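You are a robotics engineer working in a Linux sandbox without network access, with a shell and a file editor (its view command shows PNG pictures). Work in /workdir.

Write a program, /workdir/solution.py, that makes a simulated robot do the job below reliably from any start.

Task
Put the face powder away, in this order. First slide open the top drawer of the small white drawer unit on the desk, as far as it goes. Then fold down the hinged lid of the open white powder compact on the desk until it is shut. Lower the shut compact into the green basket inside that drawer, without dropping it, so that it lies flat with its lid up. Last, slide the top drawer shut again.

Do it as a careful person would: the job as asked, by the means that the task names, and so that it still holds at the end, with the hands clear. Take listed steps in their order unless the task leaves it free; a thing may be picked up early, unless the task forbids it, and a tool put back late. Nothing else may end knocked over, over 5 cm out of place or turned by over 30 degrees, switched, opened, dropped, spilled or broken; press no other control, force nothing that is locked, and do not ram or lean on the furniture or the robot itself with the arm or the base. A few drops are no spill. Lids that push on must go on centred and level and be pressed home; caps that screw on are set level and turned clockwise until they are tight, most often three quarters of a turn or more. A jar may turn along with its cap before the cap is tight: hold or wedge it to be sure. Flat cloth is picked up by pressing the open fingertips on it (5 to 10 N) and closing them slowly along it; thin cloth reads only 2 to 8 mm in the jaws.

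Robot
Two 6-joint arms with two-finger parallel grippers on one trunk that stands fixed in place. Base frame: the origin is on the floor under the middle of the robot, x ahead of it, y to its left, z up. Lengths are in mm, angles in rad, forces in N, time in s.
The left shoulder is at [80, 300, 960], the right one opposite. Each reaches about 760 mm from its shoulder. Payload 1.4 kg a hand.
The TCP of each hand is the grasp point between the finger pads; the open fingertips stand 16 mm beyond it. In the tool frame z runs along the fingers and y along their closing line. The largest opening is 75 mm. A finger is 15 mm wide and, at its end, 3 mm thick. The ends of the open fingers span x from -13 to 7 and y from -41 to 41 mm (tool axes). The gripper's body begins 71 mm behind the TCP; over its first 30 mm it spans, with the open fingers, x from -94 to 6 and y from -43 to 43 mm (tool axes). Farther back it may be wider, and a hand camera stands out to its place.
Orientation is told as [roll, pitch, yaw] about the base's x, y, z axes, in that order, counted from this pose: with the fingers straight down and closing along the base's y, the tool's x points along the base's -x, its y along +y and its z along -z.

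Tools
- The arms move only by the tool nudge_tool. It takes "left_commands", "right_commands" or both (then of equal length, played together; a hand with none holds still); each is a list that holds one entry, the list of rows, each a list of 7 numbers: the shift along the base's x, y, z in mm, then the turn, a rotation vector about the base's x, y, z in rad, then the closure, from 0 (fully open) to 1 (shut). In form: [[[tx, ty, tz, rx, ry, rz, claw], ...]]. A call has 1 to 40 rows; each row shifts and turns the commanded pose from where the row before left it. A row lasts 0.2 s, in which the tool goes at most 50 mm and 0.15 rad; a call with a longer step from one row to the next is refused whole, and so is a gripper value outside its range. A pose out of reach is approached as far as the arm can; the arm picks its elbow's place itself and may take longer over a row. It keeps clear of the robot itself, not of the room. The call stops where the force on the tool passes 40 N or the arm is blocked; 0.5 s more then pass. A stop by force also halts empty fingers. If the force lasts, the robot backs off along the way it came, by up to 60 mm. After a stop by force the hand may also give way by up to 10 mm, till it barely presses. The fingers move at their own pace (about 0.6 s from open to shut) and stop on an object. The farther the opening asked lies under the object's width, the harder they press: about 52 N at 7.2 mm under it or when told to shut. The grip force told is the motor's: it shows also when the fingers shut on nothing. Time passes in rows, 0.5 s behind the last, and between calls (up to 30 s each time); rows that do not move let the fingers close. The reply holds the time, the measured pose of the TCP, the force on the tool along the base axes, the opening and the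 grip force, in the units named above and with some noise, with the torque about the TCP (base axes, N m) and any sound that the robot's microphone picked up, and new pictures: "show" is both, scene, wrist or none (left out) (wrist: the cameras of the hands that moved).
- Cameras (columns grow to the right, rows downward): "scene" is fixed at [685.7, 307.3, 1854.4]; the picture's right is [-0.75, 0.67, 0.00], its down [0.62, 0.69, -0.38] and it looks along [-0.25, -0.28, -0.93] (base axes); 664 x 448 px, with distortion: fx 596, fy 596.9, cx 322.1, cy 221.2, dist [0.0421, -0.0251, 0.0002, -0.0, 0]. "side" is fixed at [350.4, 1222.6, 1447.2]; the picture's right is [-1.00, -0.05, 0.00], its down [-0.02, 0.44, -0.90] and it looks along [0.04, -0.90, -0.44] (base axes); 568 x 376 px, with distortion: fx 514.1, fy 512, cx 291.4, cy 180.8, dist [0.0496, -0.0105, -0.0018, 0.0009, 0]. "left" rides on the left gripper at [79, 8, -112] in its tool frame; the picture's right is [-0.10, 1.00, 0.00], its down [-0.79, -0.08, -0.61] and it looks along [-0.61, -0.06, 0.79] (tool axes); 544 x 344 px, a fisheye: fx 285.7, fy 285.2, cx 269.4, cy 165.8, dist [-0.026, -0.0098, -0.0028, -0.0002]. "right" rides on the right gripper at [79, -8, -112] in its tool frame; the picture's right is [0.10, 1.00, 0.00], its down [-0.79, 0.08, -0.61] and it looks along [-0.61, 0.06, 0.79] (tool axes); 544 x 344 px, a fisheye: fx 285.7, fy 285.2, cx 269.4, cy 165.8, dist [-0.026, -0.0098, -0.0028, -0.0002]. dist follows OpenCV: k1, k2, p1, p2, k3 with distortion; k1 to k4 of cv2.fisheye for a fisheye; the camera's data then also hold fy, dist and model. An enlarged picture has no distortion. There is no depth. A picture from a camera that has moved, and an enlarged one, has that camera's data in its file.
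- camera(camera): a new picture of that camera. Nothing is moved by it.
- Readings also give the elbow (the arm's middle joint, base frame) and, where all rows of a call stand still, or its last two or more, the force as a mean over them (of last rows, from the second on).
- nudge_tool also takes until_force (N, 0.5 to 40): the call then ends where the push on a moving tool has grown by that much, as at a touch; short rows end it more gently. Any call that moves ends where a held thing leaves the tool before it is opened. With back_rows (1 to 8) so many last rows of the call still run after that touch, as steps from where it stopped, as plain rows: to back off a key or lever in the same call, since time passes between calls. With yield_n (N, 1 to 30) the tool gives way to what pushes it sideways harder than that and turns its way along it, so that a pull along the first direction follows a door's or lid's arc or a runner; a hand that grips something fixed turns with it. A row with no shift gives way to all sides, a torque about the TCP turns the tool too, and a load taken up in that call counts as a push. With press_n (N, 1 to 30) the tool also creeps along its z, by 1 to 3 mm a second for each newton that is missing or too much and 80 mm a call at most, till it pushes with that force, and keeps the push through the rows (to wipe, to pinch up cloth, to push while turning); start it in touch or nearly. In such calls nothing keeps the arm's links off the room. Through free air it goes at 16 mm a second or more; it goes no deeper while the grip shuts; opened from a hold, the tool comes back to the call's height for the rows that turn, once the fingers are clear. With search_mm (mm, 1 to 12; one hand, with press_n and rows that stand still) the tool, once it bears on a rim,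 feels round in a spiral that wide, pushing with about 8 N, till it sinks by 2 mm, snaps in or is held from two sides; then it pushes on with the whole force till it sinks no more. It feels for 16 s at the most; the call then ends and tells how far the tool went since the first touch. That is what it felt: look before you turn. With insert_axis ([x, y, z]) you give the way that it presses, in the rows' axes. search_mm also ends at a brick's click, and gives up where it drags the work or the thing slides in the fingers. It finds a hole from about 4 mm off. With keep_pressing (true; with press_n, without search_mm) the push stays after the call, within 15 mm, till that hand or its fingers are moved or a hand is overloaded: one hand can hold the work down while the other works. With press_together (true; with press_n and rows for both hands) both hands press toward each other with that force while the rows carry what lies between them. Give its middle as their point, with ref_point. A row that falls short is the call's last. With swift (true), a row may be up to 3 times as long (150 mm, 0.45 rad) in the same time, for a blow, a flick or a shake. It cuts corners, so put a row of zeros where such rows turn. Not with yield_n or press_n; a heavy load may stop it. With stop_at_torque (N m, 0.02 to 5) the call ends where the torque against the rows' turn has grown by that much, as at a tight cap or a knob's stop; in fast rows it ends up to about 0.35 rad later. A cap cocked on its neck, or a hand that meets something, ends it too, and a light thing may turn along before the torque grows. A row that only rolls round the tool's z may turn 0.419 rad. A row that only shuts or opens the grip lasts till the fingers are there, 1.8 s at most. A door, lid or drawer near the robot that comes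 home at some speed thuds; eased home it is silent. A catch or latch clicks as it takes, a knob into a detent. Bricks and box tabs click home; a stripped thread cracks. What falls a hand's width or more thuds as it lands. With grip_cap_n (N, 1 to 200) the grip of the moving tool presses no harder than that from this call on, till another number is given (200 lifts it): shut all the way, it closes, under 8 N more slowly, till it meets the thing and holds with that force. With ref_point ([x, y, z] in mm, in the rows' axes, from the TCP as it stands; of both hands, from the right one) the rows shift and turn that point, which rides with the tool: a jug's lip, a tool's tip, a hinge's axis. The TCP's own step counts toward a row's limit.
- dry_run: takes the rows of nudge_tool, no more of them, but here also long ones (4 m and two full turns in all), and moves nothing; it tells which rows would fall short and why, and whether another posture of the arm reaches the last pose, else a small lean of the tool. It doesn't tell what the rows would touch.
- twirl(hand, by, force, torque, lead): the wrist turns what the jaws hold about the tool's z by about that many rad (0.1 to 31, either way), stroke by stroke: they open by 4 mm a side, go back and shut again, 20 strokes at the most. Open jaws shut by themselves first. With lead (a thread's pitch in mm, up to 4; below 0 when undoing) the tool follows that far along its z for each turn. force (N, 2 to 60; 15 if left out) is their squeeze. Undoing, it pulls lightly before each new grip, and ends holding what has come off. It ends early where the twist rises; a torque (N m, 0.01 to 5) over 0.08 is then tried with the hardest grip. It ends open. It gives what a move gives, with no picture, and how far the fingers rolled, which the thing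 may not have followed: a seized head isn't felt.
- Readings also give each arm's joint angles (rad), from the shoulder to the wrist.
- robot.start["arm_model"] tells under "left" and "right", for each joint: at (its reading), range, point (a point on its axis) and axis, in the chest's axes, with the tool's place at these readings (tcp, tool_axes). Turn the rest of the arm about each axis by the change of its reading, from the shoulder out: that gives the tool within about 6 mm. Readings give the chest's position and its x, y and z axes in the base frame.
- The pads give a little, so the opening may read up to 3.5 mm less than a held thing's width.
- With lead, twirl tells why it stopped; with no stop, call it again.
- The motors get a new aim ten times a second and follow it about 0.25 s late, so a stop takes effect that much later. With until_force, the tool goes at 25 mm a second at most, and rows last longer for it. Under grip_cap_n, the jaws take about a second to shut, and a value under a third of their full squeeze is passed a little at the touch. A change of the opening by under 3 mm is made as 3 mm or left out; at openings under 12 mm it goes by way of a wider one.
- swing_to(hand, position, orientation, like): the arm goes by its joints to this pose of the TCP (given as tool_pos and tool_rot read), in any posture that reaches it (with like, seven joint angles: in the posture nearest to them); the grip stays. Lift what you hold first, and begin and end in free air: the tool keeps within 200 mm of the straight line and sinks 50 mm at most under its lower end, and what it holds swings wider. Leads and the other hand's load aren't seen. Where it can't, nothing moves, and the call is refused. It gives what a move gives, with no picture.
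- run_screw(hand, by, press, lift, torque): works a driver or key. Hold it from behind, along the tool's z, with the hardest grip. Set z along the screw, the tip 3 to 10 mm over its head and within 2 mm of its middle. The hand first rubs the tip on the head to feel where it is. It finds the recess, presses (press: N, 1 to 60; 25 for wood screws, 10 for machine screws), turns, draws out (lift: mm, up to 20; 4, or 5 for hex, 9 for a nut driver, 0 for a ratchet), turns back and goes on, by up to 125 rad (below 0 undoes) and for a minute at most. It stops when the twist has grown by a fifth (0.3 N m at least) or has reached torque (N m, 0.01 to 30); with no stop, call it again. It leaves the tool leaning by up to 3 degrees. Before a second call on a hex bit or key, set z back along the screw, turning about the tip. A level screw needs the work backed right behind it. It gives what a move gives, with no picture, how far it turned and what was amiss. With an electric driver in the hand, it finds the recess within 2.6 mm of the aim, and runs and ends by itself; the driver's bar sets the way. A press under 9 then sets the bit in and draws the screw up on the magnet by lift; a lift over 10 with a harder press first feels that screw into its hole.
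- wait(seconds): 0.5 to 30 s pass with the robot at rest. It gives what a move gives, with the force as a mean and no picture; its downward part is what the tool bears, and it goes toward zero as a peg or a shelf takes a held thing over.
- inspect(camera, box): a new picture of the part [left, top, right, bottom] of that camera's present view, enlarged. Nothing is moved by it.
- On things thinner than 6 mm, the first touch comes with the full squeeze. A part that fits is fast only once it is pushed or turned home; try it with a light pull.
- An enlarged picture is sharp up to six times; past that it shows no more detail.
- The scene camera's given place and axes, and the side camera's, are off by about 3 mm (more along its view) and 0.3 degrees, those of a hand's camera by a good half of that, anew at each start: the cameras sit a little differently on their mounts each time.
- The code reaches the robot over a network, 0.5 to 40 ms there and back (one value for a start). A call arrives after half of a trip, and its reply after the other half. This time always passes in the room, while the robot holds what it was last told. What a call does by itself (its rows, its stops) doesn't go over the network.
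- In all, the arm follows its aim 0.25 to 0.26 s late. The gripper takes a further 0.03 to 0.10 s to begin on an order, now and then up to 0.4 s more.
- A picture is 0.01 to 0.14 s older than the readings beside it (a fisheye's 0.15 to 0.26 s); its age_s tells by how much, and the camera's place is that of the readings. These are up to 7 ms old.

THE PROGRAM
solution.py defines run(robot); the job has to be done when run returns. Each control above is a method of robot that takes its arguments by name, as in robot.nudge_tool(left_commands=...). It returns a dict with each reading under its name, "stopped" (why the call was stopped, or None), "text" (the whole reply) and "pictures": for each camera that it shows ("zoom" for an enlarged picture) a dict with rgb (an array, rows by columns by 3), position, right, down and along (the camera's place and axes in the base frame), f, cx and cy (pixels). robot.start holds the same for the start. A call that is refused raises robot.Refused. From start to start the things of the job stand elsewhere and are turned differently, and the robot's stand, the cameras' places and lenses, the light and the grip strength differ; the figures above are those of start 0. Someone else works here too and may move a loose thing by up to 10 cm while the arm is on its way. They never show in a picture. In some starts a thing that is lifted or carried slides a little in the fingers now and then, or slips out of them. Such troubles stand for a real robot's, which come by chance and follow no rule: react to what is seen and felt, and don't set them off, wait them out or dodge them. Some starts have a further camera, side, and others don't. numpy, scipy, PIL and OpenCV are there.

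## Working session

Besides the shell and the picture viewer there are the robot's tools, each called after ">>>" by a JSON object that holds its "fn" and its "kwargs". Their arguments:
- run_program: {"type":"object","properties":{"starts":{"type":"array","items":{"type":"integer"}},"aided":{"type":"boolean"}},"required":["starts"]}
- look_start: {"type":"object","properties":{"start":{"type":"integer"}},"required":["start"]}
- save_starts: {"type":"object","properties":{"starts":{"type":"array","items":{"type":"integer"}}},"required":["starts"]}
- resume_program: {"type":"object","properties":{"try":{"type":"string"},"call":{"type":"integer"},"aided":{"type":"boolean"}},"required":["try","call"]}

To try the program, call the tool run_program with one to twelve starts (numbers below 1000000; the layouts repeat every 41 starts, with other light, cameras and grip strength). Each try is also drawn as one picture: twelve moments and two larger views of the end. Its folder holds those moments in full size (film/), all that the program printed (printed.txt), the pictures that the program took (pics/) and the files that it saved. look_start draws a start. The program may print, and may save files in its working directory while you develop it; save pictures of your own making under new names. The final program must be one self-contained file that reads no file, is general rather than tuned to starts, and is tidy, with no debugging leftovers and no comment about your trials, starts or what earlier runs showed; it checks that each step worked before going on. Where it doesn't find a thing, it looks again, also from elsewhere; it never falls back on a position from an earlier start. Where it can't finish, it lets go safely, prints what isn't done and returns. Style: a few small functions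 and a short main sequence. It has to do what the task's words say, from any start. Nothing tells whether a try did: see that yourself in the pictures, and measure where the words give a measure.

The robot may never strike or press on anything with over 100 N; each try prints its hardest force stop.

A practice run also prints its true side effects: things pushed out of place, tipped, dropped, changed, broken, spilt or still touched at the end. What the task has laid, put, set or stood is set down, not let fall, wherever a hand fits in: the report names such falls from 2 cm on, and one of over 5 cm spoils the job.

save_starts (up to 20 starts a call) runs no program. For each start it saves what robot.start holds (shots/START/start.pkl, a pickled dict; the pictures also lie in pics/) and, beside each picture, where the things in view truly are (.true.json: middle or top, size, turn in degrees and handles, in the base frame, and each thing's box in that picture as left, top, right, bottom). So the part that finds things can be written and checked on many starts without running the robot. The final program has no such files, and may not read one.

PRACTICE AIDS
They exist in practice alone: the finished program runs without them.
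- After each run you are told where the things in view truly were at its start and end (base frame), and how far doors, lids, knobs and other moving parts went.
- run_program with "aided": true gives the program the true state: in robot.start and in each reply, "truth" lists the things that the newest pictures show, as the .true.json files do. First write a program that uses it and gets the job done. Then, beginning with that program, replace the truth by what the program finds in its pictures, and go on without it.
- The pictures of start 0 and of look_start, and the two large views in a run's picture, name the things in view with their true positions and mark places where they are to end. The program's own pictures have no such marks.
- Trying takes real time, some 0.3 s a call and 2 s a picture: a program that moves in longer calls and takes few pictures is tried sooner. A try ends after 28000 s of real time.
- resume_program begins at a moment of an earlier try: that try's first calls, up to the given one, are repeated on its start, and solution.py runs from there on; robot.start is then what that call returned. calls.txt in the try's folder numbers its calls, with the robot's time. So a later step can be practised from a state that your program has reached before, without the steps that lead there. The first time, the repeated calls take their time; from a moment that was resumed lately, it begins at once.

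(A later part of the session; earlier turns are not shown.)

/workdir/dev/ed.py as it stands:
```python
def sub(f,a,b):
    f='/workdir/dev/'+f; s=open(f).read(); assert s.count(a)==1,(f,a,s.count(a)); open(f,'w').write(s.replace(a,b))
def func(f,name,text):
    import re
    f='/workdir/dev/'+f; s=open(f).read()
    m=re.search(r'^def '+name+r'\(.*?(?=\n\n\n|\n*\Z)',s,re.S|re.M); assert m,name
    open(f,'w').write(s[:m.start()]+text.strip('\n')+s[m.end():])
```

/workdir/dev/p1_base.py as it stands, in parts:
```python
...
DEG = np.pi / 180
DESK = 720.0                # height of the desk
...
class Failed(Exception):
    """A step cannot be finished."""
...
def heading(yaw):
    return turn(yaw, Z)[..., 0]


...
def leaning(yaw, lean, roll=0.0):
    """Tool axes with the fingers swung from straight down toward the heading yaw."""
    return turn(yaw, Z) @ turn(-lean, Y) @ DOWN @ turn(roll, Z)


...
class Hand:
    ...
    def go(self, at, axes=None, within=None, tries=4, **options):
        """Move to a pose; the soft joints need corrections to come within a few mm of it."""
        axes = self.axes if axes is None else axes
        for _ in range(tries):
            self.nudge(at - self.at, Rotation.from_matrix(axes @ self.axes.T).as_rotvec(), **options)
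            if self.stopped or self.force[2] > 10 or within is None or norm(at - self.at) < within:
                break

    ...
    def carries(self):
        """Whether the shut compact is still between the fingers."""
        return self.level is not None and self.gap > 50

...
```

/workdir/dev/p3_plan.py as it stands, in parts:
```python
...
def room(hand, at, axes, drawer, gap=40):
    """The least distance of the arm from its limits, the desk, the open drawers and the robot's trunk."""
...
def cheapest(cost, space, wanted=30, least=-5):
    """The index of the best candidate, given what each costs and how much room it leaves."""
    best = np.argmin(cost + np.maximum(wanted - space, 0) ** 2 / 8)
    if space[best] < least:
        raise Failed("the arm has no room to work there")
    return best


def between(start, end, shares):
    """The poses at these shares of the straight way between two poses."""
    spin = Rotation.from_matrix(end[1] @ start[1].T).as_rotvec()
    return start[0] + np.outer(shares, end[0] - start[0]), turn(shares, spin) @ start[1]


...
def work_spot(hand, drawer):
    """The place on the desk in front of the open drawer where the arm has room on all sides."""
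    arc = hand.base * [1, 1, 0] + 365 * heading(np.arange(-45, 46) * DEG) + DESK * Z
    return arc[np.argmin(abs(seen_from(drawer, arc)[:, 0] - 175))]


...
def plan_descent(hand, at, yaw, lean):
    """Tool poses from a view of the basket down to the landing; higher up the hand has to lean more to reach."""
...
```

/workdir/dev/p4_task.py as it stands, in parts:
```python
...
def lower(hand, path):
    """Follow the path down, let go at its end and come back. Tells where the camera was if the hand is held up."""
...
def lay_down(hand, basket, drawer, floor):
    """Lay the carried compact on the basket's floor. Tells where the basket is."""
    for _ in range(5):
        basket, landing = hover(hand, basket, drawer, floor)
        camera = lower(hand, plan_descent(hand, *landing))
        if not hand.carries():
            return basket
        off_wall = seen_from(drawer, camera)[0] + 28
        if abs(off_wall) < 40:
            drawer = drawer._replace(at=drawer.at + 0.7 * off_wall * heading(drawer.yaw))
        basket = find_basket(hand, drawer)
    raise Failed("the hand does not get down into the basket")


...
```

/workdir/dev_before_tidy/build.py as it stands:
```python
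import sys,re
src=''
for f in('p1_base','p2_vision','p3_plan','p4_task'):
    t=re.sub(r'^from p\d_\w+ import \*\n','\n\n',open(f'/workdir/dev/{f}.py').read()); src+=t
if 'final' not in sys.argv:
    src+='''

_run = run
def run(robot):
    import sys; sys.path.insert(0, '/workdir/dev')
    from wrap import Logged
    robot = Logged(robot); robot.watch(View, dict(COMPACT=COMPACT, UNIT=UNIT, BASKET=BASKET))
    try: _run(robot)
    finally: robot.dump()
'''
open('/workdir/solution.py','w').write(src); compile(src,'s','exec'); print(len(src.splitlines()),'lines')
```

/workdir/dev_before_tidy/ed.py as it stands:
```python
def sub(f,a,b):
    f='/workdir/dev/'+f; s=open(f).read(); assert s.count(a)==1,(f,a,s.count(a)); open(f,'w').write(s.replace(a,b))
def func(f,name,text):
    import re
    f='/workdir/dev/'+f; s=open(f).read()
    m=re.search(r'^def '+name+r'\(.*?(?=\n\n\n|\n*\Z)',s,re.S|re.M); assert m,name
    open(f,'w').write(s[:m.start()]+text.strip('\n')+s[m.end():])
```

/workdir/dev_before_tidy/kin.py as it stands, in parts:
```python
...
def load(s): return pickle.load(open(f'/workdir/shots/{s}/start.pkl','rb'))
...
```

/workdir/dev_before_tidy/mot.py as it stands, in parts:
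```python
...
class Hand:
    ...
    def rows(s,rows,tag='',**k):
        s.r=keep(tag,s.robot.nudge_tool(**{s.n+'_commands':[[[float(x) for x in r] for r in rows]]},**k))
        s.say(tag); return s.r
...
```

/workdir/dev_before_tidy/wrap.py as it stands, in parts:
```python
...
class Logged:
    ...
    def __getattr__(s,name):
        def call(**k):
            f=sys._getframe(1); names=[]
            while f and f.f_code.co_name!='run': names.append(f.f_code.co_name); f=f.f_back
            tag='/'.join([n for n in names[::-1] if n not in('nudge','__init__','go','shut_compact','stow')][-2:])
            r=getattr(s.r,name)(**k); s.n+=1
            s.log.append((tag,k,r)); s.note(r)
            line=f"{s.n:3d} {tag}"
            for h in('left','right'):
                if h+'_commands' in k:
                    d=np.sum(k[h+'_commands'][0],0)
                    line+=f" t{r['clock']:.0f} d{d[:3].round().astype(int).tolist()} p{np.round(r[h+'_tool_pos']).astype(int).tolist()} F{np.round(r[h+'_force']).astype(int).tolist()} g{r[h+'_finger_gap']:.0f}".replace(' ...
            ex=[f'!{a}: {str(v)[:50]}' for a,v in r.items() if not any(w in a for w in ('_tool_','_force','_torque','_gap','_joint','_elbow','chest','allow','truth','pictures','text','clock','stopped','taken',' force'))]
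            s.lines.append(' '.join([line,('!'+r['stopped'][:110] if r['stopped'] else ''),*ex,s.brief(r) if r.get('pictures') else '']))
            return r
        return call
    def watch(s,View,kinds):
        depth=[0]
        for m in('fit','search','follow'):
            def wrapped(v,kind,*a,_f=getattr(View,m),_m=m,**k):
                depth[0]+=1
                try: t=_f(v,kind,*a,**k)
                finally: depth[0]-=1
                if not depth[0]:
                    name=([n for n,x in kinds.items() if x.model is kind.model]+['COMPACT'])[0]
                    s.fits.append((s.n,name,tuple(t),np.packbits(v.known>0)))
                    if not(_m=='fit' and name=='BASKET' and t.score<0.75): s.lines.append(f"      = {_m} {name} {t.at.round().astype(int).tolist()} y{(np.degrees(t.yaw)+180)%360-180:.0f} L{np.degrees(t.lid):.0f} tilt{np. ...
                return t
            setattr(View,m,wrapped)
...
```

```bash
cd /workdir; python3 dev/sm.py 021 | cut -c1-520
```

```text
== 021_start67 
  pinches 1 presses 1 picks 1 looks 8 minscore 0.92
  B[-226, 226, 0] between 6 open_drawer/find_handle and 41 find_basket/look_at | sB[542,-22,918]y130 s0.86 e583 | nf6 | sB[552,-25,906]y132 s0.80 e670 | nf10 | sC[554,-58,924]y138L0 s0.97 e521 | !165 shut_drawer/slide !heard: thud 
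== 021_start68 
  pinches 1 presses 1 picks 1 looks 4 minscore 0.93
  B[-226, 226, 0] between 6 open_drawer/find_handle and 40 find_basket/look_at | sB[586,-65,915]y49 s0.79 e670 | sB[548,-51,948]y136 s0.89 e636 | !71 fold_lid !left hand out of reach, approached as far as the arm can: row 1 (row  | nf9 | !116 lay_down/lower !left hand out of reach, approached as far as the arm can: row 1 (row  | sC[561,-71,931]y-136L0 s0.90 e351 | !152 shut_drawer/slide !stopped in row 8 (right hand): the force on the tool passed its limit
== 021_start69 
  pinches 1 presses 1 picks 1 looks 4 minscore 0.96
  B[-226, 226, 0] between 6 open_drawer/find_handle and 39 find_basket/look_at | sB[530,-70,904]y59 s0.79 e795 | sB[477,-45,938]y148 s0.79 e189 | sB[470,-54,933]y147 s0.91 e1220 | nf7 | sB[473,-64,924]y148 s0.93 e1050 | nf10 | sC[500,-62,931]y59L0 s0.93 e451 | !158 shut_drawer/slide !heard: thud 
== 021_start70 
  pinches 1 presses 1 picks 1 looks 5 minscore 0.95
  B[-226, 226, 0] between 6 open_drawer/find_handle and 38 find_basket/look_at | sB[588,-69,922]y47 s0.90 e986 | nf8 | sB[602,-59,927]y48 s0.93 e1004 | nf11 | B[-13, 14, -1] between 117 hover/glimpse and 135 lies_in_basket/look_at | sC[591,-33,916]y151L0 s0.92 e439 | !155 shut_drawer/slide !heard: thud 
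== 021_start82 
  pinches 1 presses 1 picks 1 looks 4 minscore 0.92
  B[-226, 226, 0] between 6 open_drawer/find_handle and 43 find_basket/look_at | sB[523,16,926]y133 s0.89 e813 | nf18 | sC[517,12,919]y139L0 s0.96 e475 | !146 shut_drawer/slide !heard: thud 
== 021_start83 
  pinches 1 presses 1 picks 1 looks 3 minscore 0.94
  sB[611,9,929]y141 s0.94 e1346 | !80 press_lid !stopped in row 2 (left hand): the force on the tool passed its limit  | nf18 | B[-12, 8, 3] between 104 hover/glimpse and 125 lies_in_basket/look_at | sC[599,45,926]y-33L0 s0.88 e338
== 021_start84 
  pinches 1 presses 1 picks 1 looks 6 minscore 0.87
  B[-227, 226, 0] between 6 open_drawer/find_handle and 38 find_basket/look_at | sB[574,41,913]y136 s0.92 e1274 | nf18 | sC[596,25,912]y132L0 s0.97 e520
== 021_start85 
  pinches 1 presses 1 picks 1 looks 4 minscore 0.95
  B[-226, 226, 0] between 6 open_drawer/find_handle and 39 find_basket/look_at | sB[520,-77,905]y48 s0.68 e433 | sB[461,-41,938]y134 s0.82 e468 | nf9 | sB[479,-48,933]y134 s0.89 e1093 | nf10 | sC[483,-52,928]y135L-0 s0.90 e389
== 021_start86 
  pinches 1 presses 1 picks 1 looks 3 minscore 0.92
  B[-273, 178, 0] between 6 open_drawer/find_handle and 38 find_basket/look_at | sB[497,-82,921]y28 s0.85 e597 | nf6 | sB[522,-62,926]y29 s0.92 e882 | nf18 | sC[530,-45,922]y132L0 s0.94 e456 | !146 shut_drawer/slide !heard: thud 
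== 021_start87 
  pinches 1 presses 1 picks 1 looks 4 minscore 0.94
  sB[569,62,940]y130 s0.94 e1338 | nf17 | sC[572,64,932]y130L0 s0.96 e507 | !153 shut_drawer/slide !heard: thud 
== 021_start88 
  pinches 1 presses 1 picks 1 looks 6 minscore 0.93
  B[-226, 226, 0] between 6 open_drawer/find_handle and 42 find_basket/look_at | sB[626,104,918]y37 s0.87 e914 | nf6 | sB[631,111,913]y40 s0.89 e655 | nf14 | B[-15, -10, 6] between 120 hover/glimpse and 143 lies_in_basket/look_at | sC[630,81,910]y-113L0 s0.93 e434
== 021_start89 
  pinches 2 presses 1 picks 1 looks 5 minscore 0.82
  B[-227, 226, 0] between 6 open_drawer/find_handle and 42 find_basket/look_at | sB[614,50,933]y31 s0.91 e1178 | nf2 | sB[621,51,933]y31 s0.92 e1018 | nf7 | sC[630,68,931]y46L0 s0.89 e393 | !179 shut_drawer/slide !heard: thud 
```

```bash
cd /workdir; cat > /tmp/slip.py <<'EOF'
import pickle,glob,numpy as np,sys
from scipy.spatial.transform import Rotation as R
np.set_printoptions(precision=0,suppress=True)
DOWN=np.diag([-1.,1,-1])
for d in sorted(glob.glob('/workdir/runs/01[6-9]*')+glob.glob('/workdir/runs/02*')):
    try: L=pickle.load(open(d+'/log.pkl','rb'))
    except Exception as e: continue
    rel=[];gaps=[];stops=[]
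    for tag,k,r in L:
        if r.get('stopped') and 'left the tool' in r['stopped']: stops.append(tag)
        if tag in('pick_up/holds','hover/glimpse'):
            c=[t for t in r.get('truth',[]) if t['name']=='setting powder compact']
            if c:
                ax=R.from_euler('xyz',r['left_tool_rot']).as_matrix()@DOWN
                rel.append((np.array(c[0]['centre'])-r['left_tool_pos'])@ax)
    if len(rel)>1: print(d[-11:],rel[-1]-rel[0],stops, '<<<' if np.linalg.norm(rel[-1]-rel[0])>7 else '')
EOF
python3 /tmp/slip.py | awk '{printf "%s; ", $0} END{print ""}'; grep -l "left the tool" runs/*/trace.txt
```

```text
019_start45 [1. 1. 2.] [] ; 019_start48 [ 6. -1.  5.] [] <<<; 019_start53 [ 3.  4. -0.] [] ; 019_start54 [5. 3. 1.] [] ; 019_start55 [4. 3. 0.] [] ; 019_start56 [ 2. -4.  1.] [] ; 019_start57 [-2. -4.  4.] ['fold_lid'] ; 019_start58 [9. 5. 1.] [] <<<; 020_start59 [-2. -1. -3.] [] ; 020_start60 [5. 6. 2.] [] <<<; 020_start61 [11. -8.  1.] [] <<<; 020_start62 [4. 2. 1.] [] ; 020_start63 [3. 2. 1.] [] ; 020_start64 [ 5. -1.  2.] ['shut_drawer/slide'] ; 020_start65 [4. 5. 3.] [] <<<; 020_start66 [4. 1. 2.] [] ; 021_start67 [ 8. -3.  0.] [] <<<; 021_start68 [6. 4. 1.] [] <<<; 021_start69 [-1.  4.  7.] [] <<<; 021_start70 [ 4. -3.  1.] [] ; 021_start82 [0. 5. 2.] [] ; 021_start83 [1. 1. 2.] [] ; 021_start84 [-1. -1.  3.] [] ; 021_start85 [3. 3. 2.] [] ; 021_start86 [ 0. -2.  4.] [] ; 021_start87 [ 8.  8. -2.] [] <<<; 021_start88 [-0. -3.  2.] [] ; 021_start89 [ 9. -2.  4.] [] <<<; 
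runs/019_start57/trace.txt
runs/020_start64/trace.txt
```

```bash
cd /workdir; grep -n "pick_up\|hover\|lay_down" runs/021_start84/trace.txt | cut -c1-110 | grep -v "= " ; python3 - <<'EOF'
import sys; sys.path.insert(0,'/workdir/dev')
from ed import *
sub('wrap.py',"""            r=getattr(s.r,name)(**k); s.n+=1
""","""            s.inject(tag,k)
            r=getattr(s.r,name)(**k); s.n+=1
""")
sub('wrap.py',"""    def watch(s,View,kinds):
""","""    def inject(s,tag,k):
        import os,json
        if not os.path.exists('/workdir/dev/inject.json'): return
        plan=json.load(open('/workdir/dev/inject.json')); p=s.start['left_tool_pos']
        key=[v for v in plan if v[0] in os.getcwd()]
        if not key or s.__dict__.get('done'): return
        _,want,nth,share=key[0]
        if tag==want:
            s.count=s.__dict__.get('count',0)+1
            if s.count==nth:
                s.done=True; rows=k['left_commands'][0]; i=max(1,int(len(rows)*share))
                s.r.nudge_tool(left_commands=[rows[:i]]); s.r.nudge_tool(left_commands=[[[0,0,0,0,0,0,0.1]]])
                k['left_commands']=[rows[i:]+[[0,0,0,0,0,0,1.0]]*4]; s.lines.append('      = INJECTED DROP')
    def watch(s,View,kinds):
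""")
EOF
cat runs/021_start84/printed.txt
```

```text
100: 86 pick_up/travel t153 d[21,-9,-106] p[398,294,798] F[0,0,3] g75  
101: 87 pick_up/close_in t154 d[-6,0,-8] p[390,295,790] F[1,0,1] g75  
102: 88 pick_up/close_in t154 d[0,0,0] p[390,294,789] F[0,1,2] g75   D320 C[416,294,724] y152 t0 L-0 B[588,28]
104: 89 pick_up/close_in t156 d[15,5,-40] p[399,297,746] F[-4,-1,2] g75  
105: 90 pick_up/close_in t156 d[6,2,3] p[406,300,750] F[-5,-2,2] g75  
106: 91 pick_up/close_in t157 d[0,0,0] p[407,300,750] F[-2,-2,2] g75   D320 C[416,294,724] y152 t0 L-0 B[588,2
108: 92 pick_up/close_in t159 d[-3,0,-21] p[404,301,732] F[-6,-1,6] g75  
109: 93 pick_up/close_in t159 d[0,0,0] p[404,301,732] F[-3,-1,4] g75   D320 C[416,294,724] y152 t0 L-0 B[588,2
111: 94 pick_up t160 d[0,0,-4] p[404,301,732] F[-5,0,8] g75  
114: 97 pick_up/holds t163 d[0,0,0] p[404,300,732] F[-5,-1,8] g59   D320 C[416,295,724] y152 t0 L0 B[588,28] y
116: 98 pick_up t165 d[0,0,55] p[398,300,774] F[0,0,-4] g59  
117: 99 hover/travel t168 d[87,-175,250] p[488,129,1029] F[-6,2,-4] g59  
118:100 hover/travel t169 d[47,-53,-5] p[537,76,1026] F[-11,4,-7] g59  
119:101 hover/glimpse t170 d[0,0,0] p[537,76,1026] F[-7,3,-3] g59   D320 C[548,64,1017] y129 t6 L0 B[588,28] y
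120:102 hover/glimpse t171 d[0,0,0] p[537,76,1026] F[-6,3,-4] g59   D320 C[548,64,1017] y129 t6 L0 B[588,28] y
121:103 hover/glimpse t171 d[0,0,0] p[537,76,1026] F[-7,3,-4] g59   D320 C[548,64,1017] y129 t6 L0 B[588,28] y
140:104 lay_down/lower t176 d[41,-37,-24] p[578,40,1002] F[-10,5,-5] g59  
141:105 lay_down/lower t177 d[0,-1,-26] p[579,38,976] F[-4,2,-1] g59  
142:106 lay_down/lower t178 d[0,1,-23] p[580,39,951] F[-7,4,-3] g59  
143:107 lay_down/lower t179 d[-1,0,-16] p[579,39,939] F[-11,5,-4] g59  
144:108 lay_down/lower t180 d[0,0,-7] p[582,38,940] F[6,-2,5] g59  
145:109 lay_down/lower t181 d[0,0,0] p[581,38,938] F[4,0,3] g68  
151:115 lay_down/lower t186 d[-1,4,11] p[579,39,1002] F[0,0,-1] g68  
152:116 lay_down/lower t188 d[-31,33,21] p[550,72,1026] F[3,-2,0] g68  
```

```bash
cd /workdir; echo '[["", "hover/travel", 1, 0.05]]' > dev/inject.json
```

```text
(no output)
```

>>> {"fn": "run_program", "kwargs": {"starts": [90,91], "aided": true}}

```text
start 90: the program ran to its end; ended at 388 s after 245 calls; force stops 0; side effects: none; picture: runs/022_start90/film.png
truly, at the start (base frame, mm): face drawer middle [815.0, -320.0, 939.0], slid to 0.0 (shut 0.0, open 320.0); setting powder compact lid middle [407.0, 136.0, 758.0], turned to 100.0 degrees (shut 0.0, open 125.0); setting powder compact middle [375.0, 117.0, 724.0], turned -60.0 degrees; green basket middle [764.0, -274.0, 948.0], turned -69.0 degrees; champagne-cased red lipstick middle [571.0, -210.0, 772.0], turned -144.0 degrees; lilac-cased currant lipstick middle [570.0, -212.0, 752.0], turned -136.0 degrees; champagne-cased red lipstick cap middle [594.0, -240.0, 771.0], turned -144.0 degrees; clear-capped coral lipstick cap middle [552.0, -172.0, 756.0], turned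 49.0 degrees; clear-capped coral lipstick bullet middle [552.0, -172.0, 757.0], slid to 33.0 (shut -1.0, open 34.0); navy-cased mocha lipstick cap middle [480.0, -128.0, 740.0], turned -152.0 degrees; clear-capped coral lipstick sleeve middle [567.0, -184.0, 759.0], turned to 810.0 degrees (shut 0.0, open 810.0); clear-capped coral lipstick middle [580.0, -195.0, 761.0], turned 49.0 degrees; lilac-cased currant lipstick cap middle [596.0, -239.0, 752.0], turned -136.0 degrees; pink-cased rose lipstick cap middle [434.0, -85.0, 760.0], turned -141.0 degrees; navy-cased mocha lipstick middle [465.0, -98.0, 740.0], turned -152.0 degrees; red liquid lipstick middle [590.0, -181.0, 754.0], turned -137.0 degrees
truly, at the end (base frame, mm): face drawer middle [815.0, -320.0, 939.0], slid to -0.0 (shut 0.0, open 320.0); setting powder compact lid middle [748.0, -277.0, 932.0], turned to -0.0 degrees (shut 0.0, open 125.0); setting powder compact middle [748.0, -277.0, 926.0], turned -139.0 degrees; green basket middle [755.0, -273.0, 948.0], turned -65.0 degrees; mulberry lip cream middle [651.0, -60.0, 783.0], turned -138.0 degrees; gold-cased chestnut lipstick middle [614.0, -91.0, 757.0], turned -138.0 degrees; mauve-cased crimson lipstick middle [579.0, -143.0, 758.0], turned -137.0 degrees; black-cased berry liquid lipstick middle [612.0, -144.0, 756.0], turned -139.0 degrees; coral lip gloss middle [647.0, -103.0, 757.0], turned -141.0 degrees; gold-cased chestnut lipstick cap middle [641.0, -122.0, 757.0], turned -138.0 degrees; lip balm tube cap middle [550.0, -32.0, 763.0], turned -142.0 degrees; gold-capped cinnamon lipstick middle [639.0, -65.0, 757.0], turned -141.0 degrees; mulberry lip cream cap middle [664.0, -75.0, 778.0], turned -138.0 degrees; lip drawer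 middle [589.0, -94.0, 747.0], slid to 320.0 (shut 0.0, open 320.0); rust lip liner cap middle [529.0, -83.0, 754.0], turned -111.0 degrees; clear-capped dusky pink lipstick cap middle [523.0, -65.0, 758.0], turned -117.0 degrees
truly, parts that move: face drawer slides from 0 (shut) to 320 (open) mm: 0 at the start, 0 to 320 on the way, -0 at the end; setting powder compact lid turns from 0 (shut) to 125 (open) degrees: 100 at the start, -0 to 100 on the way, -0 at the end; clear-capped coral lipstick bullet slides from -1 (shut) to 34 (open) mm: 33 at the start, 33 to 33 on the way, 33 at the end; clear-capped coral lipstick sleeve turns from 0 (shut) to 810 (open) degrees: 810 at the start, 810 to 810 on the way, 810 at the end; clear-capped dusky pink lipstick sleeve turns from 0 (shut) to 540 (open) degrees: 270 at the start, 270 to 270 on the way, 270 at the end; clear-capped dusky pink lipstick bullet slides from -1 (shut) to 23 (open) mm: 11 at the start, 11 to 11 on the way, 11 at the end; lip drawer slides from 0 (shut) to 320 (open) mm: 320 at the start, 320 to 320 on the way, 320 at the end; green eyeshadow palette lid turns from 0 (shut) to 125 (open) degrees: -0 at the start, -0 to -0 on the way, -0 at the end

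start 91: the program ran to its end; ended at 319 s after 213 calls; force stops 0; side effects: none; picture: runs/022_start91/film.png
truly, at the start (base frame, mm): face drawer middle [815.0, -320.0, 939.0], slid to 0.0 (shut 0.0, open 320.0); setting powder compact lid middle [425.0, 251.0, 758.0], turned to 100.0 degrees (shut 0.0, open 125.0); setting powder compact middle [409.0, 284.0, 724.0], turned -154.0 degrees; green basket middle [708.0, -305.0, 948.0], turned 41.0 degrees; champagne-cased red lipstick middle [571.0, -210.0, 772.0], turned -144.0 degrees; lilac-cased currant lipstick middle [570.0, -212.0, 752.0], turned -136.0 degrees; champagne-cased red lipstick cap middle [594.0, -240.0, 771.0], turned -144.0 degrees; clear-capped coral lipstick cap middle [552.0, -172.0, 756.0], turned 49.0 degrees; clear-capped coral lipstick bullet middle [552.0, -172.0, 757.0], slid to 33.0 (shut -1.0, open 34.0); navy-cased mocha lipstick cap middle [480.0, -128.0, 740.0], turned -152.0 degrees; clear-capped coral lipstick sleeve middle [567.0, -184.0, 759.0], turned to 810.0 degrees (shut 0.0, open 810.0); clear-capped coral lipstick middle [580.0, -195.0, 761.0], turned 49.0 degrees; lilac-cased currant lipstick cap middle [596.0, -239.0, 752.0], turned -136.0 degrees; pink-cased rose lipstick cap middle [434.0, -85.0, 760.0], turned -141.0 degrees; navy-cased mocha lipstick middle [465.0, -98.0, 740.0], turned -152.0 degrees; red liquid lipstick middle [590.0, -181.0, 754.0], turned -137.0 degrees
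truly, at the end (base frame, mm): face drawer middle [815.0, -320.0, 939.0], slid to -0.0 (shut 0.0, open 320.0); setting powder compact lid middle [734.0, -230.0, 932.0], turned to -0.0 degrees (shut 0.0, open 125.0); setting powder compact middle [734.0, -230.0, 926.0], turned -139.0 degrees; green basket middle [747.0, -251.0, 948.0], turned 41.0 degrees; mulberry lip cream middle [651.0, -60.0, 783.0], turned -138.0 degrees; gold-cased chestnut lipstick middle [614.0, -91.0, 757.0], turned -138.0 degrees; mauve-cased crimson lipstick middle [579.0, -143.0, 758.0], turned -137.0 degrees; lip balm tube cap middle [550.0, -32.0, 763.0], turned -142.0 degrees; black-cased berry liquid lipstick middle [612.0, -144.0, 756.0], turned -139.0 degrees; coral lip gloss middle [647.0, -103.0, 757.0], turned -141.0 degrees; rust lip liner cap middle [529.0, -83.0, 754.0], turned -111.0 degrees; gold-capped cinnamon lipstick middle [639.0, -65.0, 757.0], turned -141.0 degrees; clear-capped dusky pink lipstick cap middle [523.0, -65.0, 758.0], turned -117.0 degrees; lip drawer middle [589.0, -94.0, 747.0], slid to 320.0 (shut 0.0, open 320.0); pale pink lip gloss cap middle [562.0, 3.0, 759.0], turned -141.0 degrees; gold-cased chestnut lipstick cap middle [641.0, -122.0, 757.0], turned -138.0 degrees
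truly, parts that move: face drawer slides from 0 (shut) to 320 (open) mm: 0 at the start, 0 to 320 on the way, -0 at the end; setting powder compact lid turns from 0 (shut) to 125 (open) degrees: 100 at the start, -0 to 100 on the way, -0 at the end; clear-capped coral lipstick bullet slides from -1 (shut) to 34 (open) mm: 33 at the start, 33 to 33 on the way, 33 at the end; clear-capped coral lipstick sleeve turns from 0 (shut) to 810 (open) degrees: 810 at the start, 810 to 810 on the way, 810 at the end; clear-capped dusky pink lipstick sleeve turns from 0 (shut) to 540 (open) degrees: 270 at the start, 270 to 270 on the way, 270 at the end; clear-capped dusky pink lipstick bullet slides from -1 (shut) to 23 (open) mm: 11 at the start, 11 to 11 on the way, 11 at the end; lip drawer slides from 0 (shut) to 320 (open) mm: 320 at the start, 320 to 320 on the way, 320 at the end; blush compact lid turns from 0 (shut) to 125 (open) degrees: -0 at the start, -0 to -0 on the way, -0 at the end
```

```bash
cd /workdir; for s in 90 91; do echo == $s; awk '/INJECTED/{f=1} f' runs/022_start$s/trace.txt | grep -v "fit BASKET" | grep "=\| C\[\|!\|lower" | cut -c1-150 | head -48; done
```

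```text
== 90
      = INJECTED DROP
142 hover/glimpse t235 d[0,0,0] p[507,-51,1030] F[-4,6,-2] g0   D320 C[424,312,724] y-167 t0 L-0 B[538,-47] y-69
143 hover/glimpse t236 d[0,0,0] p[507,-51,1030] F[-4,6,-3] g0   D320 C[424,312,724] y-167 t0 L-0 B[538,-47] y-69
144 hover/glimpse t236 d[0,0,0] p[507,-51,1030] F[-4,6,-2] g0   D320 C[424,312,724] y-167 t0 L-0 B[538,-47] y-69
145 lay_down/lower t241 d[48,6,-33] p[547,-51,1005] F[-9,8,-1] g0  
146 lay_down/lower t242 d[8,6,-8] p[560,-42,991] F[-9,10,-2] g0  
147 lay_down/lower t243 d[-5,-3,-21] p[559,-45,972] F[1,-2,2] g0  
148 lower/retrace t244 d[5,3,21] p[563,-44,981] F[6,-6,2] g0  
149 lay_down/lower t245 d[-8,-1,16] p[557,-41,988] F[11,-11,2] g0  
150 lay_down/lower t246 d[-2,-4,9] p[554,-44,997] F[3,-1,-1] g0  
151 lay_down/lower t247 d[-43,-9,22] p[513,-54,1022] F[-3,6,-4] g0  
154 lies_in_basket/look_at t252 d[0,0,0] p[559,-27,1097] F[-6,4,-4] g75   D320 C[424,312,724] y-167 t0 L-0 B[538,-47] y-69
      = search COMPACT [480,34,936] y21 L0 tilt[1.3 1.6] s0.69 e42
156 lies_in_basket/look_at t255 d[0,0,0] p[556,-42,1094] F[6,-2,2] g75   D320 C[424,312,724] y-167 t0 L-0 B[538,-47] y-69
      = search COMPACT [544,-41,888] y-160 L-0 tilt[ 6.7 -1.4] s0.57 e58
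158 lies_in_basket/look_at t258 d[0,0,0] p[520,-18,1132] F[-1,0,-2] g75   D320 C[424,312,724] y-167 t0 L-0 B[538,-47] y-69
      = search COMPACT [522,-41,928] y-159 L0 tilt[ 6.2 -6.2] s0.48 e30
161 find_compact/look_at t263 d[0,0,0] p[468,281,923] F[-1,0,2] g75   D320 C[424,312,724] y-167 t0 L-0 B[538,-47] y-69
      = search COMPACT [412,301,711] y-168 L1 tilt[ 2.6 -1.9] s0.94 e464
165 press_lid/close_in t272 d[0,0,0] p[402,298,806] F[1,1,-2] g75   D320 C[424,312,724] y-167 t0 L-0 B[538,-47] y-69
      = follow COMPACT [427,311,711] y-167 L0 tilt[1.1 1.9] s0.97 e530
177 press_lid t285 d[0,0,0] p[405,311,794] F[1,-1,-1] g75   D320 C[429,313,724] y-167 t0 L-0 B[538,-47] y-69
      = follow COMPACT [432,313,712] y-167 L0 tilt[1.  1.9] s0.97 e534
179 find_compact/look_at t287 d[0,0,0] p[374,284,893] F[0,0,-2] g75   D320 C[429,313,724] y-167 t0 L-0 B[538,-47] y-69
      = search COMPACT [425,306,708] y-167 L-0 tilt[1.5 0.4] s0.97 e507
182 pick_up/close_in t294 d[0,0,0] p[408,302,789] F[-1,0,1] g75   D320 C[429,313,724] y-167 t0 L-0 B[538,-47] y-69
      = follow COMPACT [433,313,711] y-168 L-0 tilt[0. 3.] s0.98 e542
185 pick_up/close_in t297 d[0,0,0] p[417,309,747] F[-1,-1,1] g75   D320 C[429,313,724] y-167 t0 L-0 B[538,-47] y-69
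      = follow COMPACT [432,315,712] y-167 L-0 tilt[-0.2  3.2] s0.98 e520
188 pick_up/close_in t300 d[0,0,0] p[419,311,730] F[0,-1,3] g75   D320 C[429,313,724] y-167 t0 L-0 B[538,-47] y-69
      = follow COMPACT [430,315,713] y-168 L-1 tilt[-0.7  3.6] s0.98 e392
192 pick_up/holds t304 d[0,0,0] p[422,312,730] F[-1,0,6] g59   D320 C[431,313,724] y-167 t1 L-0 B[538,-47] y-69
      = follow COMPACT [431,314,713] y-166 L-1 tilt[-0.1  3.4] s0.98 e325
196 hover/glimpse t312 d[0,0,0] p[498,22,1023] F[-6,3,-4] g59   D320 C[501,9,1016] y125 t3 L0 B[538,-47] y-69
197 hover/glimpse t313 d[0,0,0] p[498,22,1023] F[-5,3,-4] g59   D320 C[501,9,1016] y125 t3 L0 B[538,-47] y-69
198 hover/glimpse t314 d[0,0,0] p[498,22,1023] F[-6,4,-2] g59   D320 C[501,9,1016] y125 t3 L0 B[538,-47] y-69
199 lay_down/lower t318 d[20,-55,-23] p[519,-32,1001] F[0,1,-1] g59  
200 lay_down/lower t320 d[-2,-1,-27] p[519,-35,976] F[3,1,2] g59  
201 lay_down/lower t321 d[-1,2,-24] p[517,-34,940] F[8,-3,3] g59  
202 lay_down/lower t322 d[0,1,11] p[516,-32,947] F[10,-6,2] g59  
203 lay_down/lower t323 d[2,-1,-14] p[518,-34,941] F[-4,2,-1] g59  
204 lay_down/lower t324 d[0,1,-7] p[520,-35,936] F[8,-6,3] g59  
205 lay_down/lower t325 d[0,0,-7] p[521,-36,934] F[4,-4,2] g59  
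206 lay_down/lower t326 d[0,0,0] p[521,-36,934] F[6,-3,3] g68  
207 lower/retrace t326 d[0,0,0] p[521,-36,934] F[5,-3,2] g68  
208 lower/retrace t327 d[0,0,7] p[519,-35,936] F[-4,2,-3] g68  
209 lower/retrace t328 d[0,-1,7] p[519,-36,946] F[-6,3,-2] g68  
210 lower/retrace t329 d[-2,1,14] p[518,-34,962] F[0,0,-1] g68  
== 91
      = INJECTED DROP
102 hover/glimpse t165 d[0,0,0] p[471,34,1032] F[-2,2,-1] g0   D320 C[413,275,724] y134 t0 L-0 B[522,-23] y41
103 hover/glimpse t165 d[0,0,0] p[471,34,1032] F[-1,2,-1] g0   D320 C[413,275,724] y134 t0 L-0 B[522,-23] y41
104 hover/glimpse t166 d[0,0,0] p[471,34,1032] F[-2,3,-1] g0   D320 C[413,275,724] y134 t0 L-0 B[522,-23] y41
105 lay_down/lower t170 d[34,-41,-24] p[504,-5,1011] F[-6,4,-3] g0  
106 lay_down/lower t171 d[0,-3,-3] p[505,-7,1004] F[-10,6,-5] g0  
107 lay_down/lower t172 d[0,0,-22] p[503,-10,986] F[4,-2,2] g0  
108 lay_down/lower t173 d[2,3,-4] p[504,-9,982] F[1,0,2] g0  
109 lower/retrace t174 d[-2,-3,4] p[504,-11,980] F[10,-5,5] g0  
110 lower/retrace t175 d[0,0,22] p[503,-11,990] F[-3,1,-4] g0  
111 lay_down/lower t176 d[2,3,18] p[504,-9,1010] F[4,-3,0] g0  
112 lay_down/lower t177 d[-29,36,20] p[478,25,1032] F[0,-1,-2] g0  
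115 lies_in_basket/look_at t182 d[0,0,0] p[514,-39,1093] F[-5,5,-3] g75   D320 C[413,275,724] y134 t0 L-0 B[522,-23] y41
      = search COMPACT [531,-55,932] y-51 L-0 tilt[2.9 4.4] s0.58 e54
117 lies_in_basket/look_at t185 d[0,0,0] p[533,-55,1091] F[-1,1,-3] g75   D320 C[413,275,724] y134 t0 L-0 B[522,-23] y41
      = search COMPACT [528,-24,944] y131 L0 tilt[ 0.6 -6. ] s0.49 e34
119 lies_in_basket/look_at t188 d[0,0,0] p[487,-4,1137] F[4,-5,2] g75   D320 C[413,275,724] y134 t0 L-0 B[522,-23] y41
      = search COMPACT [507,-19,943] y132 L0 tilt[ 1.3 -8.5] s0.55 e54
121 find_compact/look_at t193 d[0,0,0] p[443,290,922] F[0,-1,3] g75   D320 C[413,275,724] y134 t0 L-0 B[522,-23] y41
      = search COMPACT [400,260,722] y134 L-2 tilt[ 3.1 -5. ] s0.97 e462
125 press_lid/close_in t200 d[0,0,0] p[394,268,816] F[4,1,-1] g75   D320 C[413,275,724] y134 t0 L-0 B[522,-23] y41
      = follow COMPACT [412,273,715] y134 L3 tilt[-1.7 -3.1] s0.98 e557
140 press_lid t215 d[0,0,0] p[412,288,804] F[-1,0,-3] g75   D320 C[421,277,724] y134 t0 L-0 B[522,-23] y41
      = follow COMPACT [421,274,716] y134 L2 tilt[-0.5 -3.1] s0.98 e561
142 find_compact/look_at t217 d[0,0,0] p[368,288,905] F[1,1,-2] g75   D320 C[421,277,724] y134 t0 L-0 B[522,-23] y41
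      = search COMPACT [412,268,711] y134 L4 tilt[ 0.5 -4. ] s0.97 e512
148 pick_up/close_in t227 d[0,0,0] p[401,279,793] F[2,2,-2] g75   D320 C[421,277,724] y134 t0 L-0 B[522,-23] y41
      = follow COMPACT [423,273,719] y134 L1 tilt[-0.7 -1.9] s0.98 e568
151 pick_up/close_in t229 d[0,0,0] p[414,285,759] F[-2,0,2] g75   D320 C[421,277,724] y134 t0 L-0 B[522,-23] y41
      = follow COMPACT [424,276,719] y134 L1 tilt[-0.8 -1.4] s0.98 e565
154 pick_up/close_in t232 d[0,0,0] p[415,286,738] F[1,0,5] g75   D320 C[421,277,724] y134 t0 L-0 B[522,-23] y41
      = follow COMPACT [423,276,720] y134 L0 tilt[-1.  -0.8] s0.99 e455
159 pick_up/holds t237 d[0,0,0] p[416,286,738] F[-4,0,12] g59   D320 C[423,278,724] y135 t0 L-0 B[522,-23] y41
      = follow COMPACT [425,279,720] y135 L0 tilt[-0.1 -1.2] s0.99 e351
163 hover/glimpse t244 d[0,0,0] p[469,36,1031] F[-6,4,-4] g59   D320 C[478,29,1016] y130 t4 L0 B[522,-23] y41
164 hover/glimpse t245 d[0,0,0] p[469,36,1031] F[-5,5,-4] g59   D320 C[478,29,1016] y130 t4 L0 B[522,-23] y41
165 hover/glimpse t246 d[0,0,0] p[469,36,1031] F[-6,4,-5] g59   D320 C[478,29,1016] y130 t4 L0 B[522,-23] y41
166 lay_down/lower t249 d[28,-31,-24] p[497,8,1010] F[-1,1,0] g59  
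167 lay_down/lower t250 d[1,-3,-3] p[498,3,1000] F[3,0,1] g59  
168 lay_down/lower t251 d[-1,2,-19] p[497,3,987] F[-3,1,-1] g59  
169 lay_down/lower t251 d[0,2,-6] p[498,5,979] F[7,-5,2] g59  
170 lay_down/lower t252 d[0,0,-20] p[498,4,961] F[0,0,1] g59  
171 lay_down/lower t254 d[0,1,-20] p[499,4,943] F[-5,4,0] g59  
172 lay_down/lower t255 d[0,0,-7] p[501,2,943] F[6,-3,7] g59  
173 lay_down/lower t256 d[0,0,0] p[501,3,944] F[4,-2,3] g68  
174 lower/retrace t257 d[0,0,0] p[501,3,944] F[4,-3,2] g68  
175 lower/retrace t258 d[0,0,7] p[498,4,944] F[0,0,1] g68  
176 lower/retrace t259 d[0,-1,20] p[498,5,950] F[12,-8,3] g68  
```

```bash
cd /workdir/dev; grep -h "travel" ../runs/0{16,17,18,19,20,21}*/trace.txt | grep -c "!stopped"; python3 - <<'EOF'
from ed import *
func('p3_plan.py','travel','''
def plan_route(hand, end, drawer):
    """Poses that lead through free air: straight if that is clear, else by a point in front of the drawer."""
    start, ahead = (hand.at, hand.axes), work_spot(hand, drawer) * [1, 1, 0]
    places = [ahead + (DESK + height) * Z for height in (170, 250, 330)]
    places += [pose[0] * [1, 1, 0] + out * heading(drawer.yaw) + max(end[0][2], hand.at[2]) * Z
               for pose in (start, end) for out in (0, 70)]
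    stances = [hand.axes, end[1], leaning(0, 15 * DEG), leaning(-20 * DEG, 45 * DEG)]
    routes = [[end]] + [[(place, stance), end] for place in places for stance in stances]
    spaces, lengths = [], []
    for route in routes:
        legs = [between(a, b, np.linspace(0.1, 0.9, 7)) for a, b in zip([start] + route, route)]
        spaces.append(room(hand, *map(np.concatenate, zip(*legs)), drawer, hand.gap).min())
        lengths.append(sum(norm(b[0] - a[0]) + 100 * norm(b[1] - a[1]) for a, b in zip([start] + route, route)))
    return routes[cheapest(np.array(lengths) / 20, np.array(spaces), least=-np.inf)]


def travel(hand, at, axes, drawer, **options):
    """Move to a pose through free air. After a stop, the rest of the way is planned anew."""
    for _ in range(3):
        for pose in plan_route(hand, (at, axes), drawer):
            hand.go(*pose, **options)
            if hand.stopped:
                break
        else:
            return
    raise Failed("the arm's way is blocked")
''')
sub('p4_task.py','''        camera = lower(hand, plan_descent(hand, *landing))
''','''        camera = lower(hand, plan_descent(hand, *landing)) if hand.carries() else None
''')
sub('wrap.py',"""            s.inject(tag,k)
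            r=getattr(s.r,name)(**k); s.n+=1
""","""            hit=s.inject(tag,k)
            r=getattr(s.r,name)(**k); s.n+=1
            if hit: r['stopped']='the held thing left the tool (injected)'
""")
sub('wrap.py',"""k['left_commands']=[rows[i:]+[[0,0,0,0,0,0,1.0]]*4]; s.lines.append('      = INJECTED DROP')""",
"""k['left_commands']=[[[0,0,0,0,0,0,1.0]]*4]; s.lines.append('      = INJECTED DROP'); return True""")
EOF
cd ..; python3 dev/build.py; echo '[["", "hover/travel", 1, 0.6]]' > dev/inject.json
```

```text
0
967 lines
```

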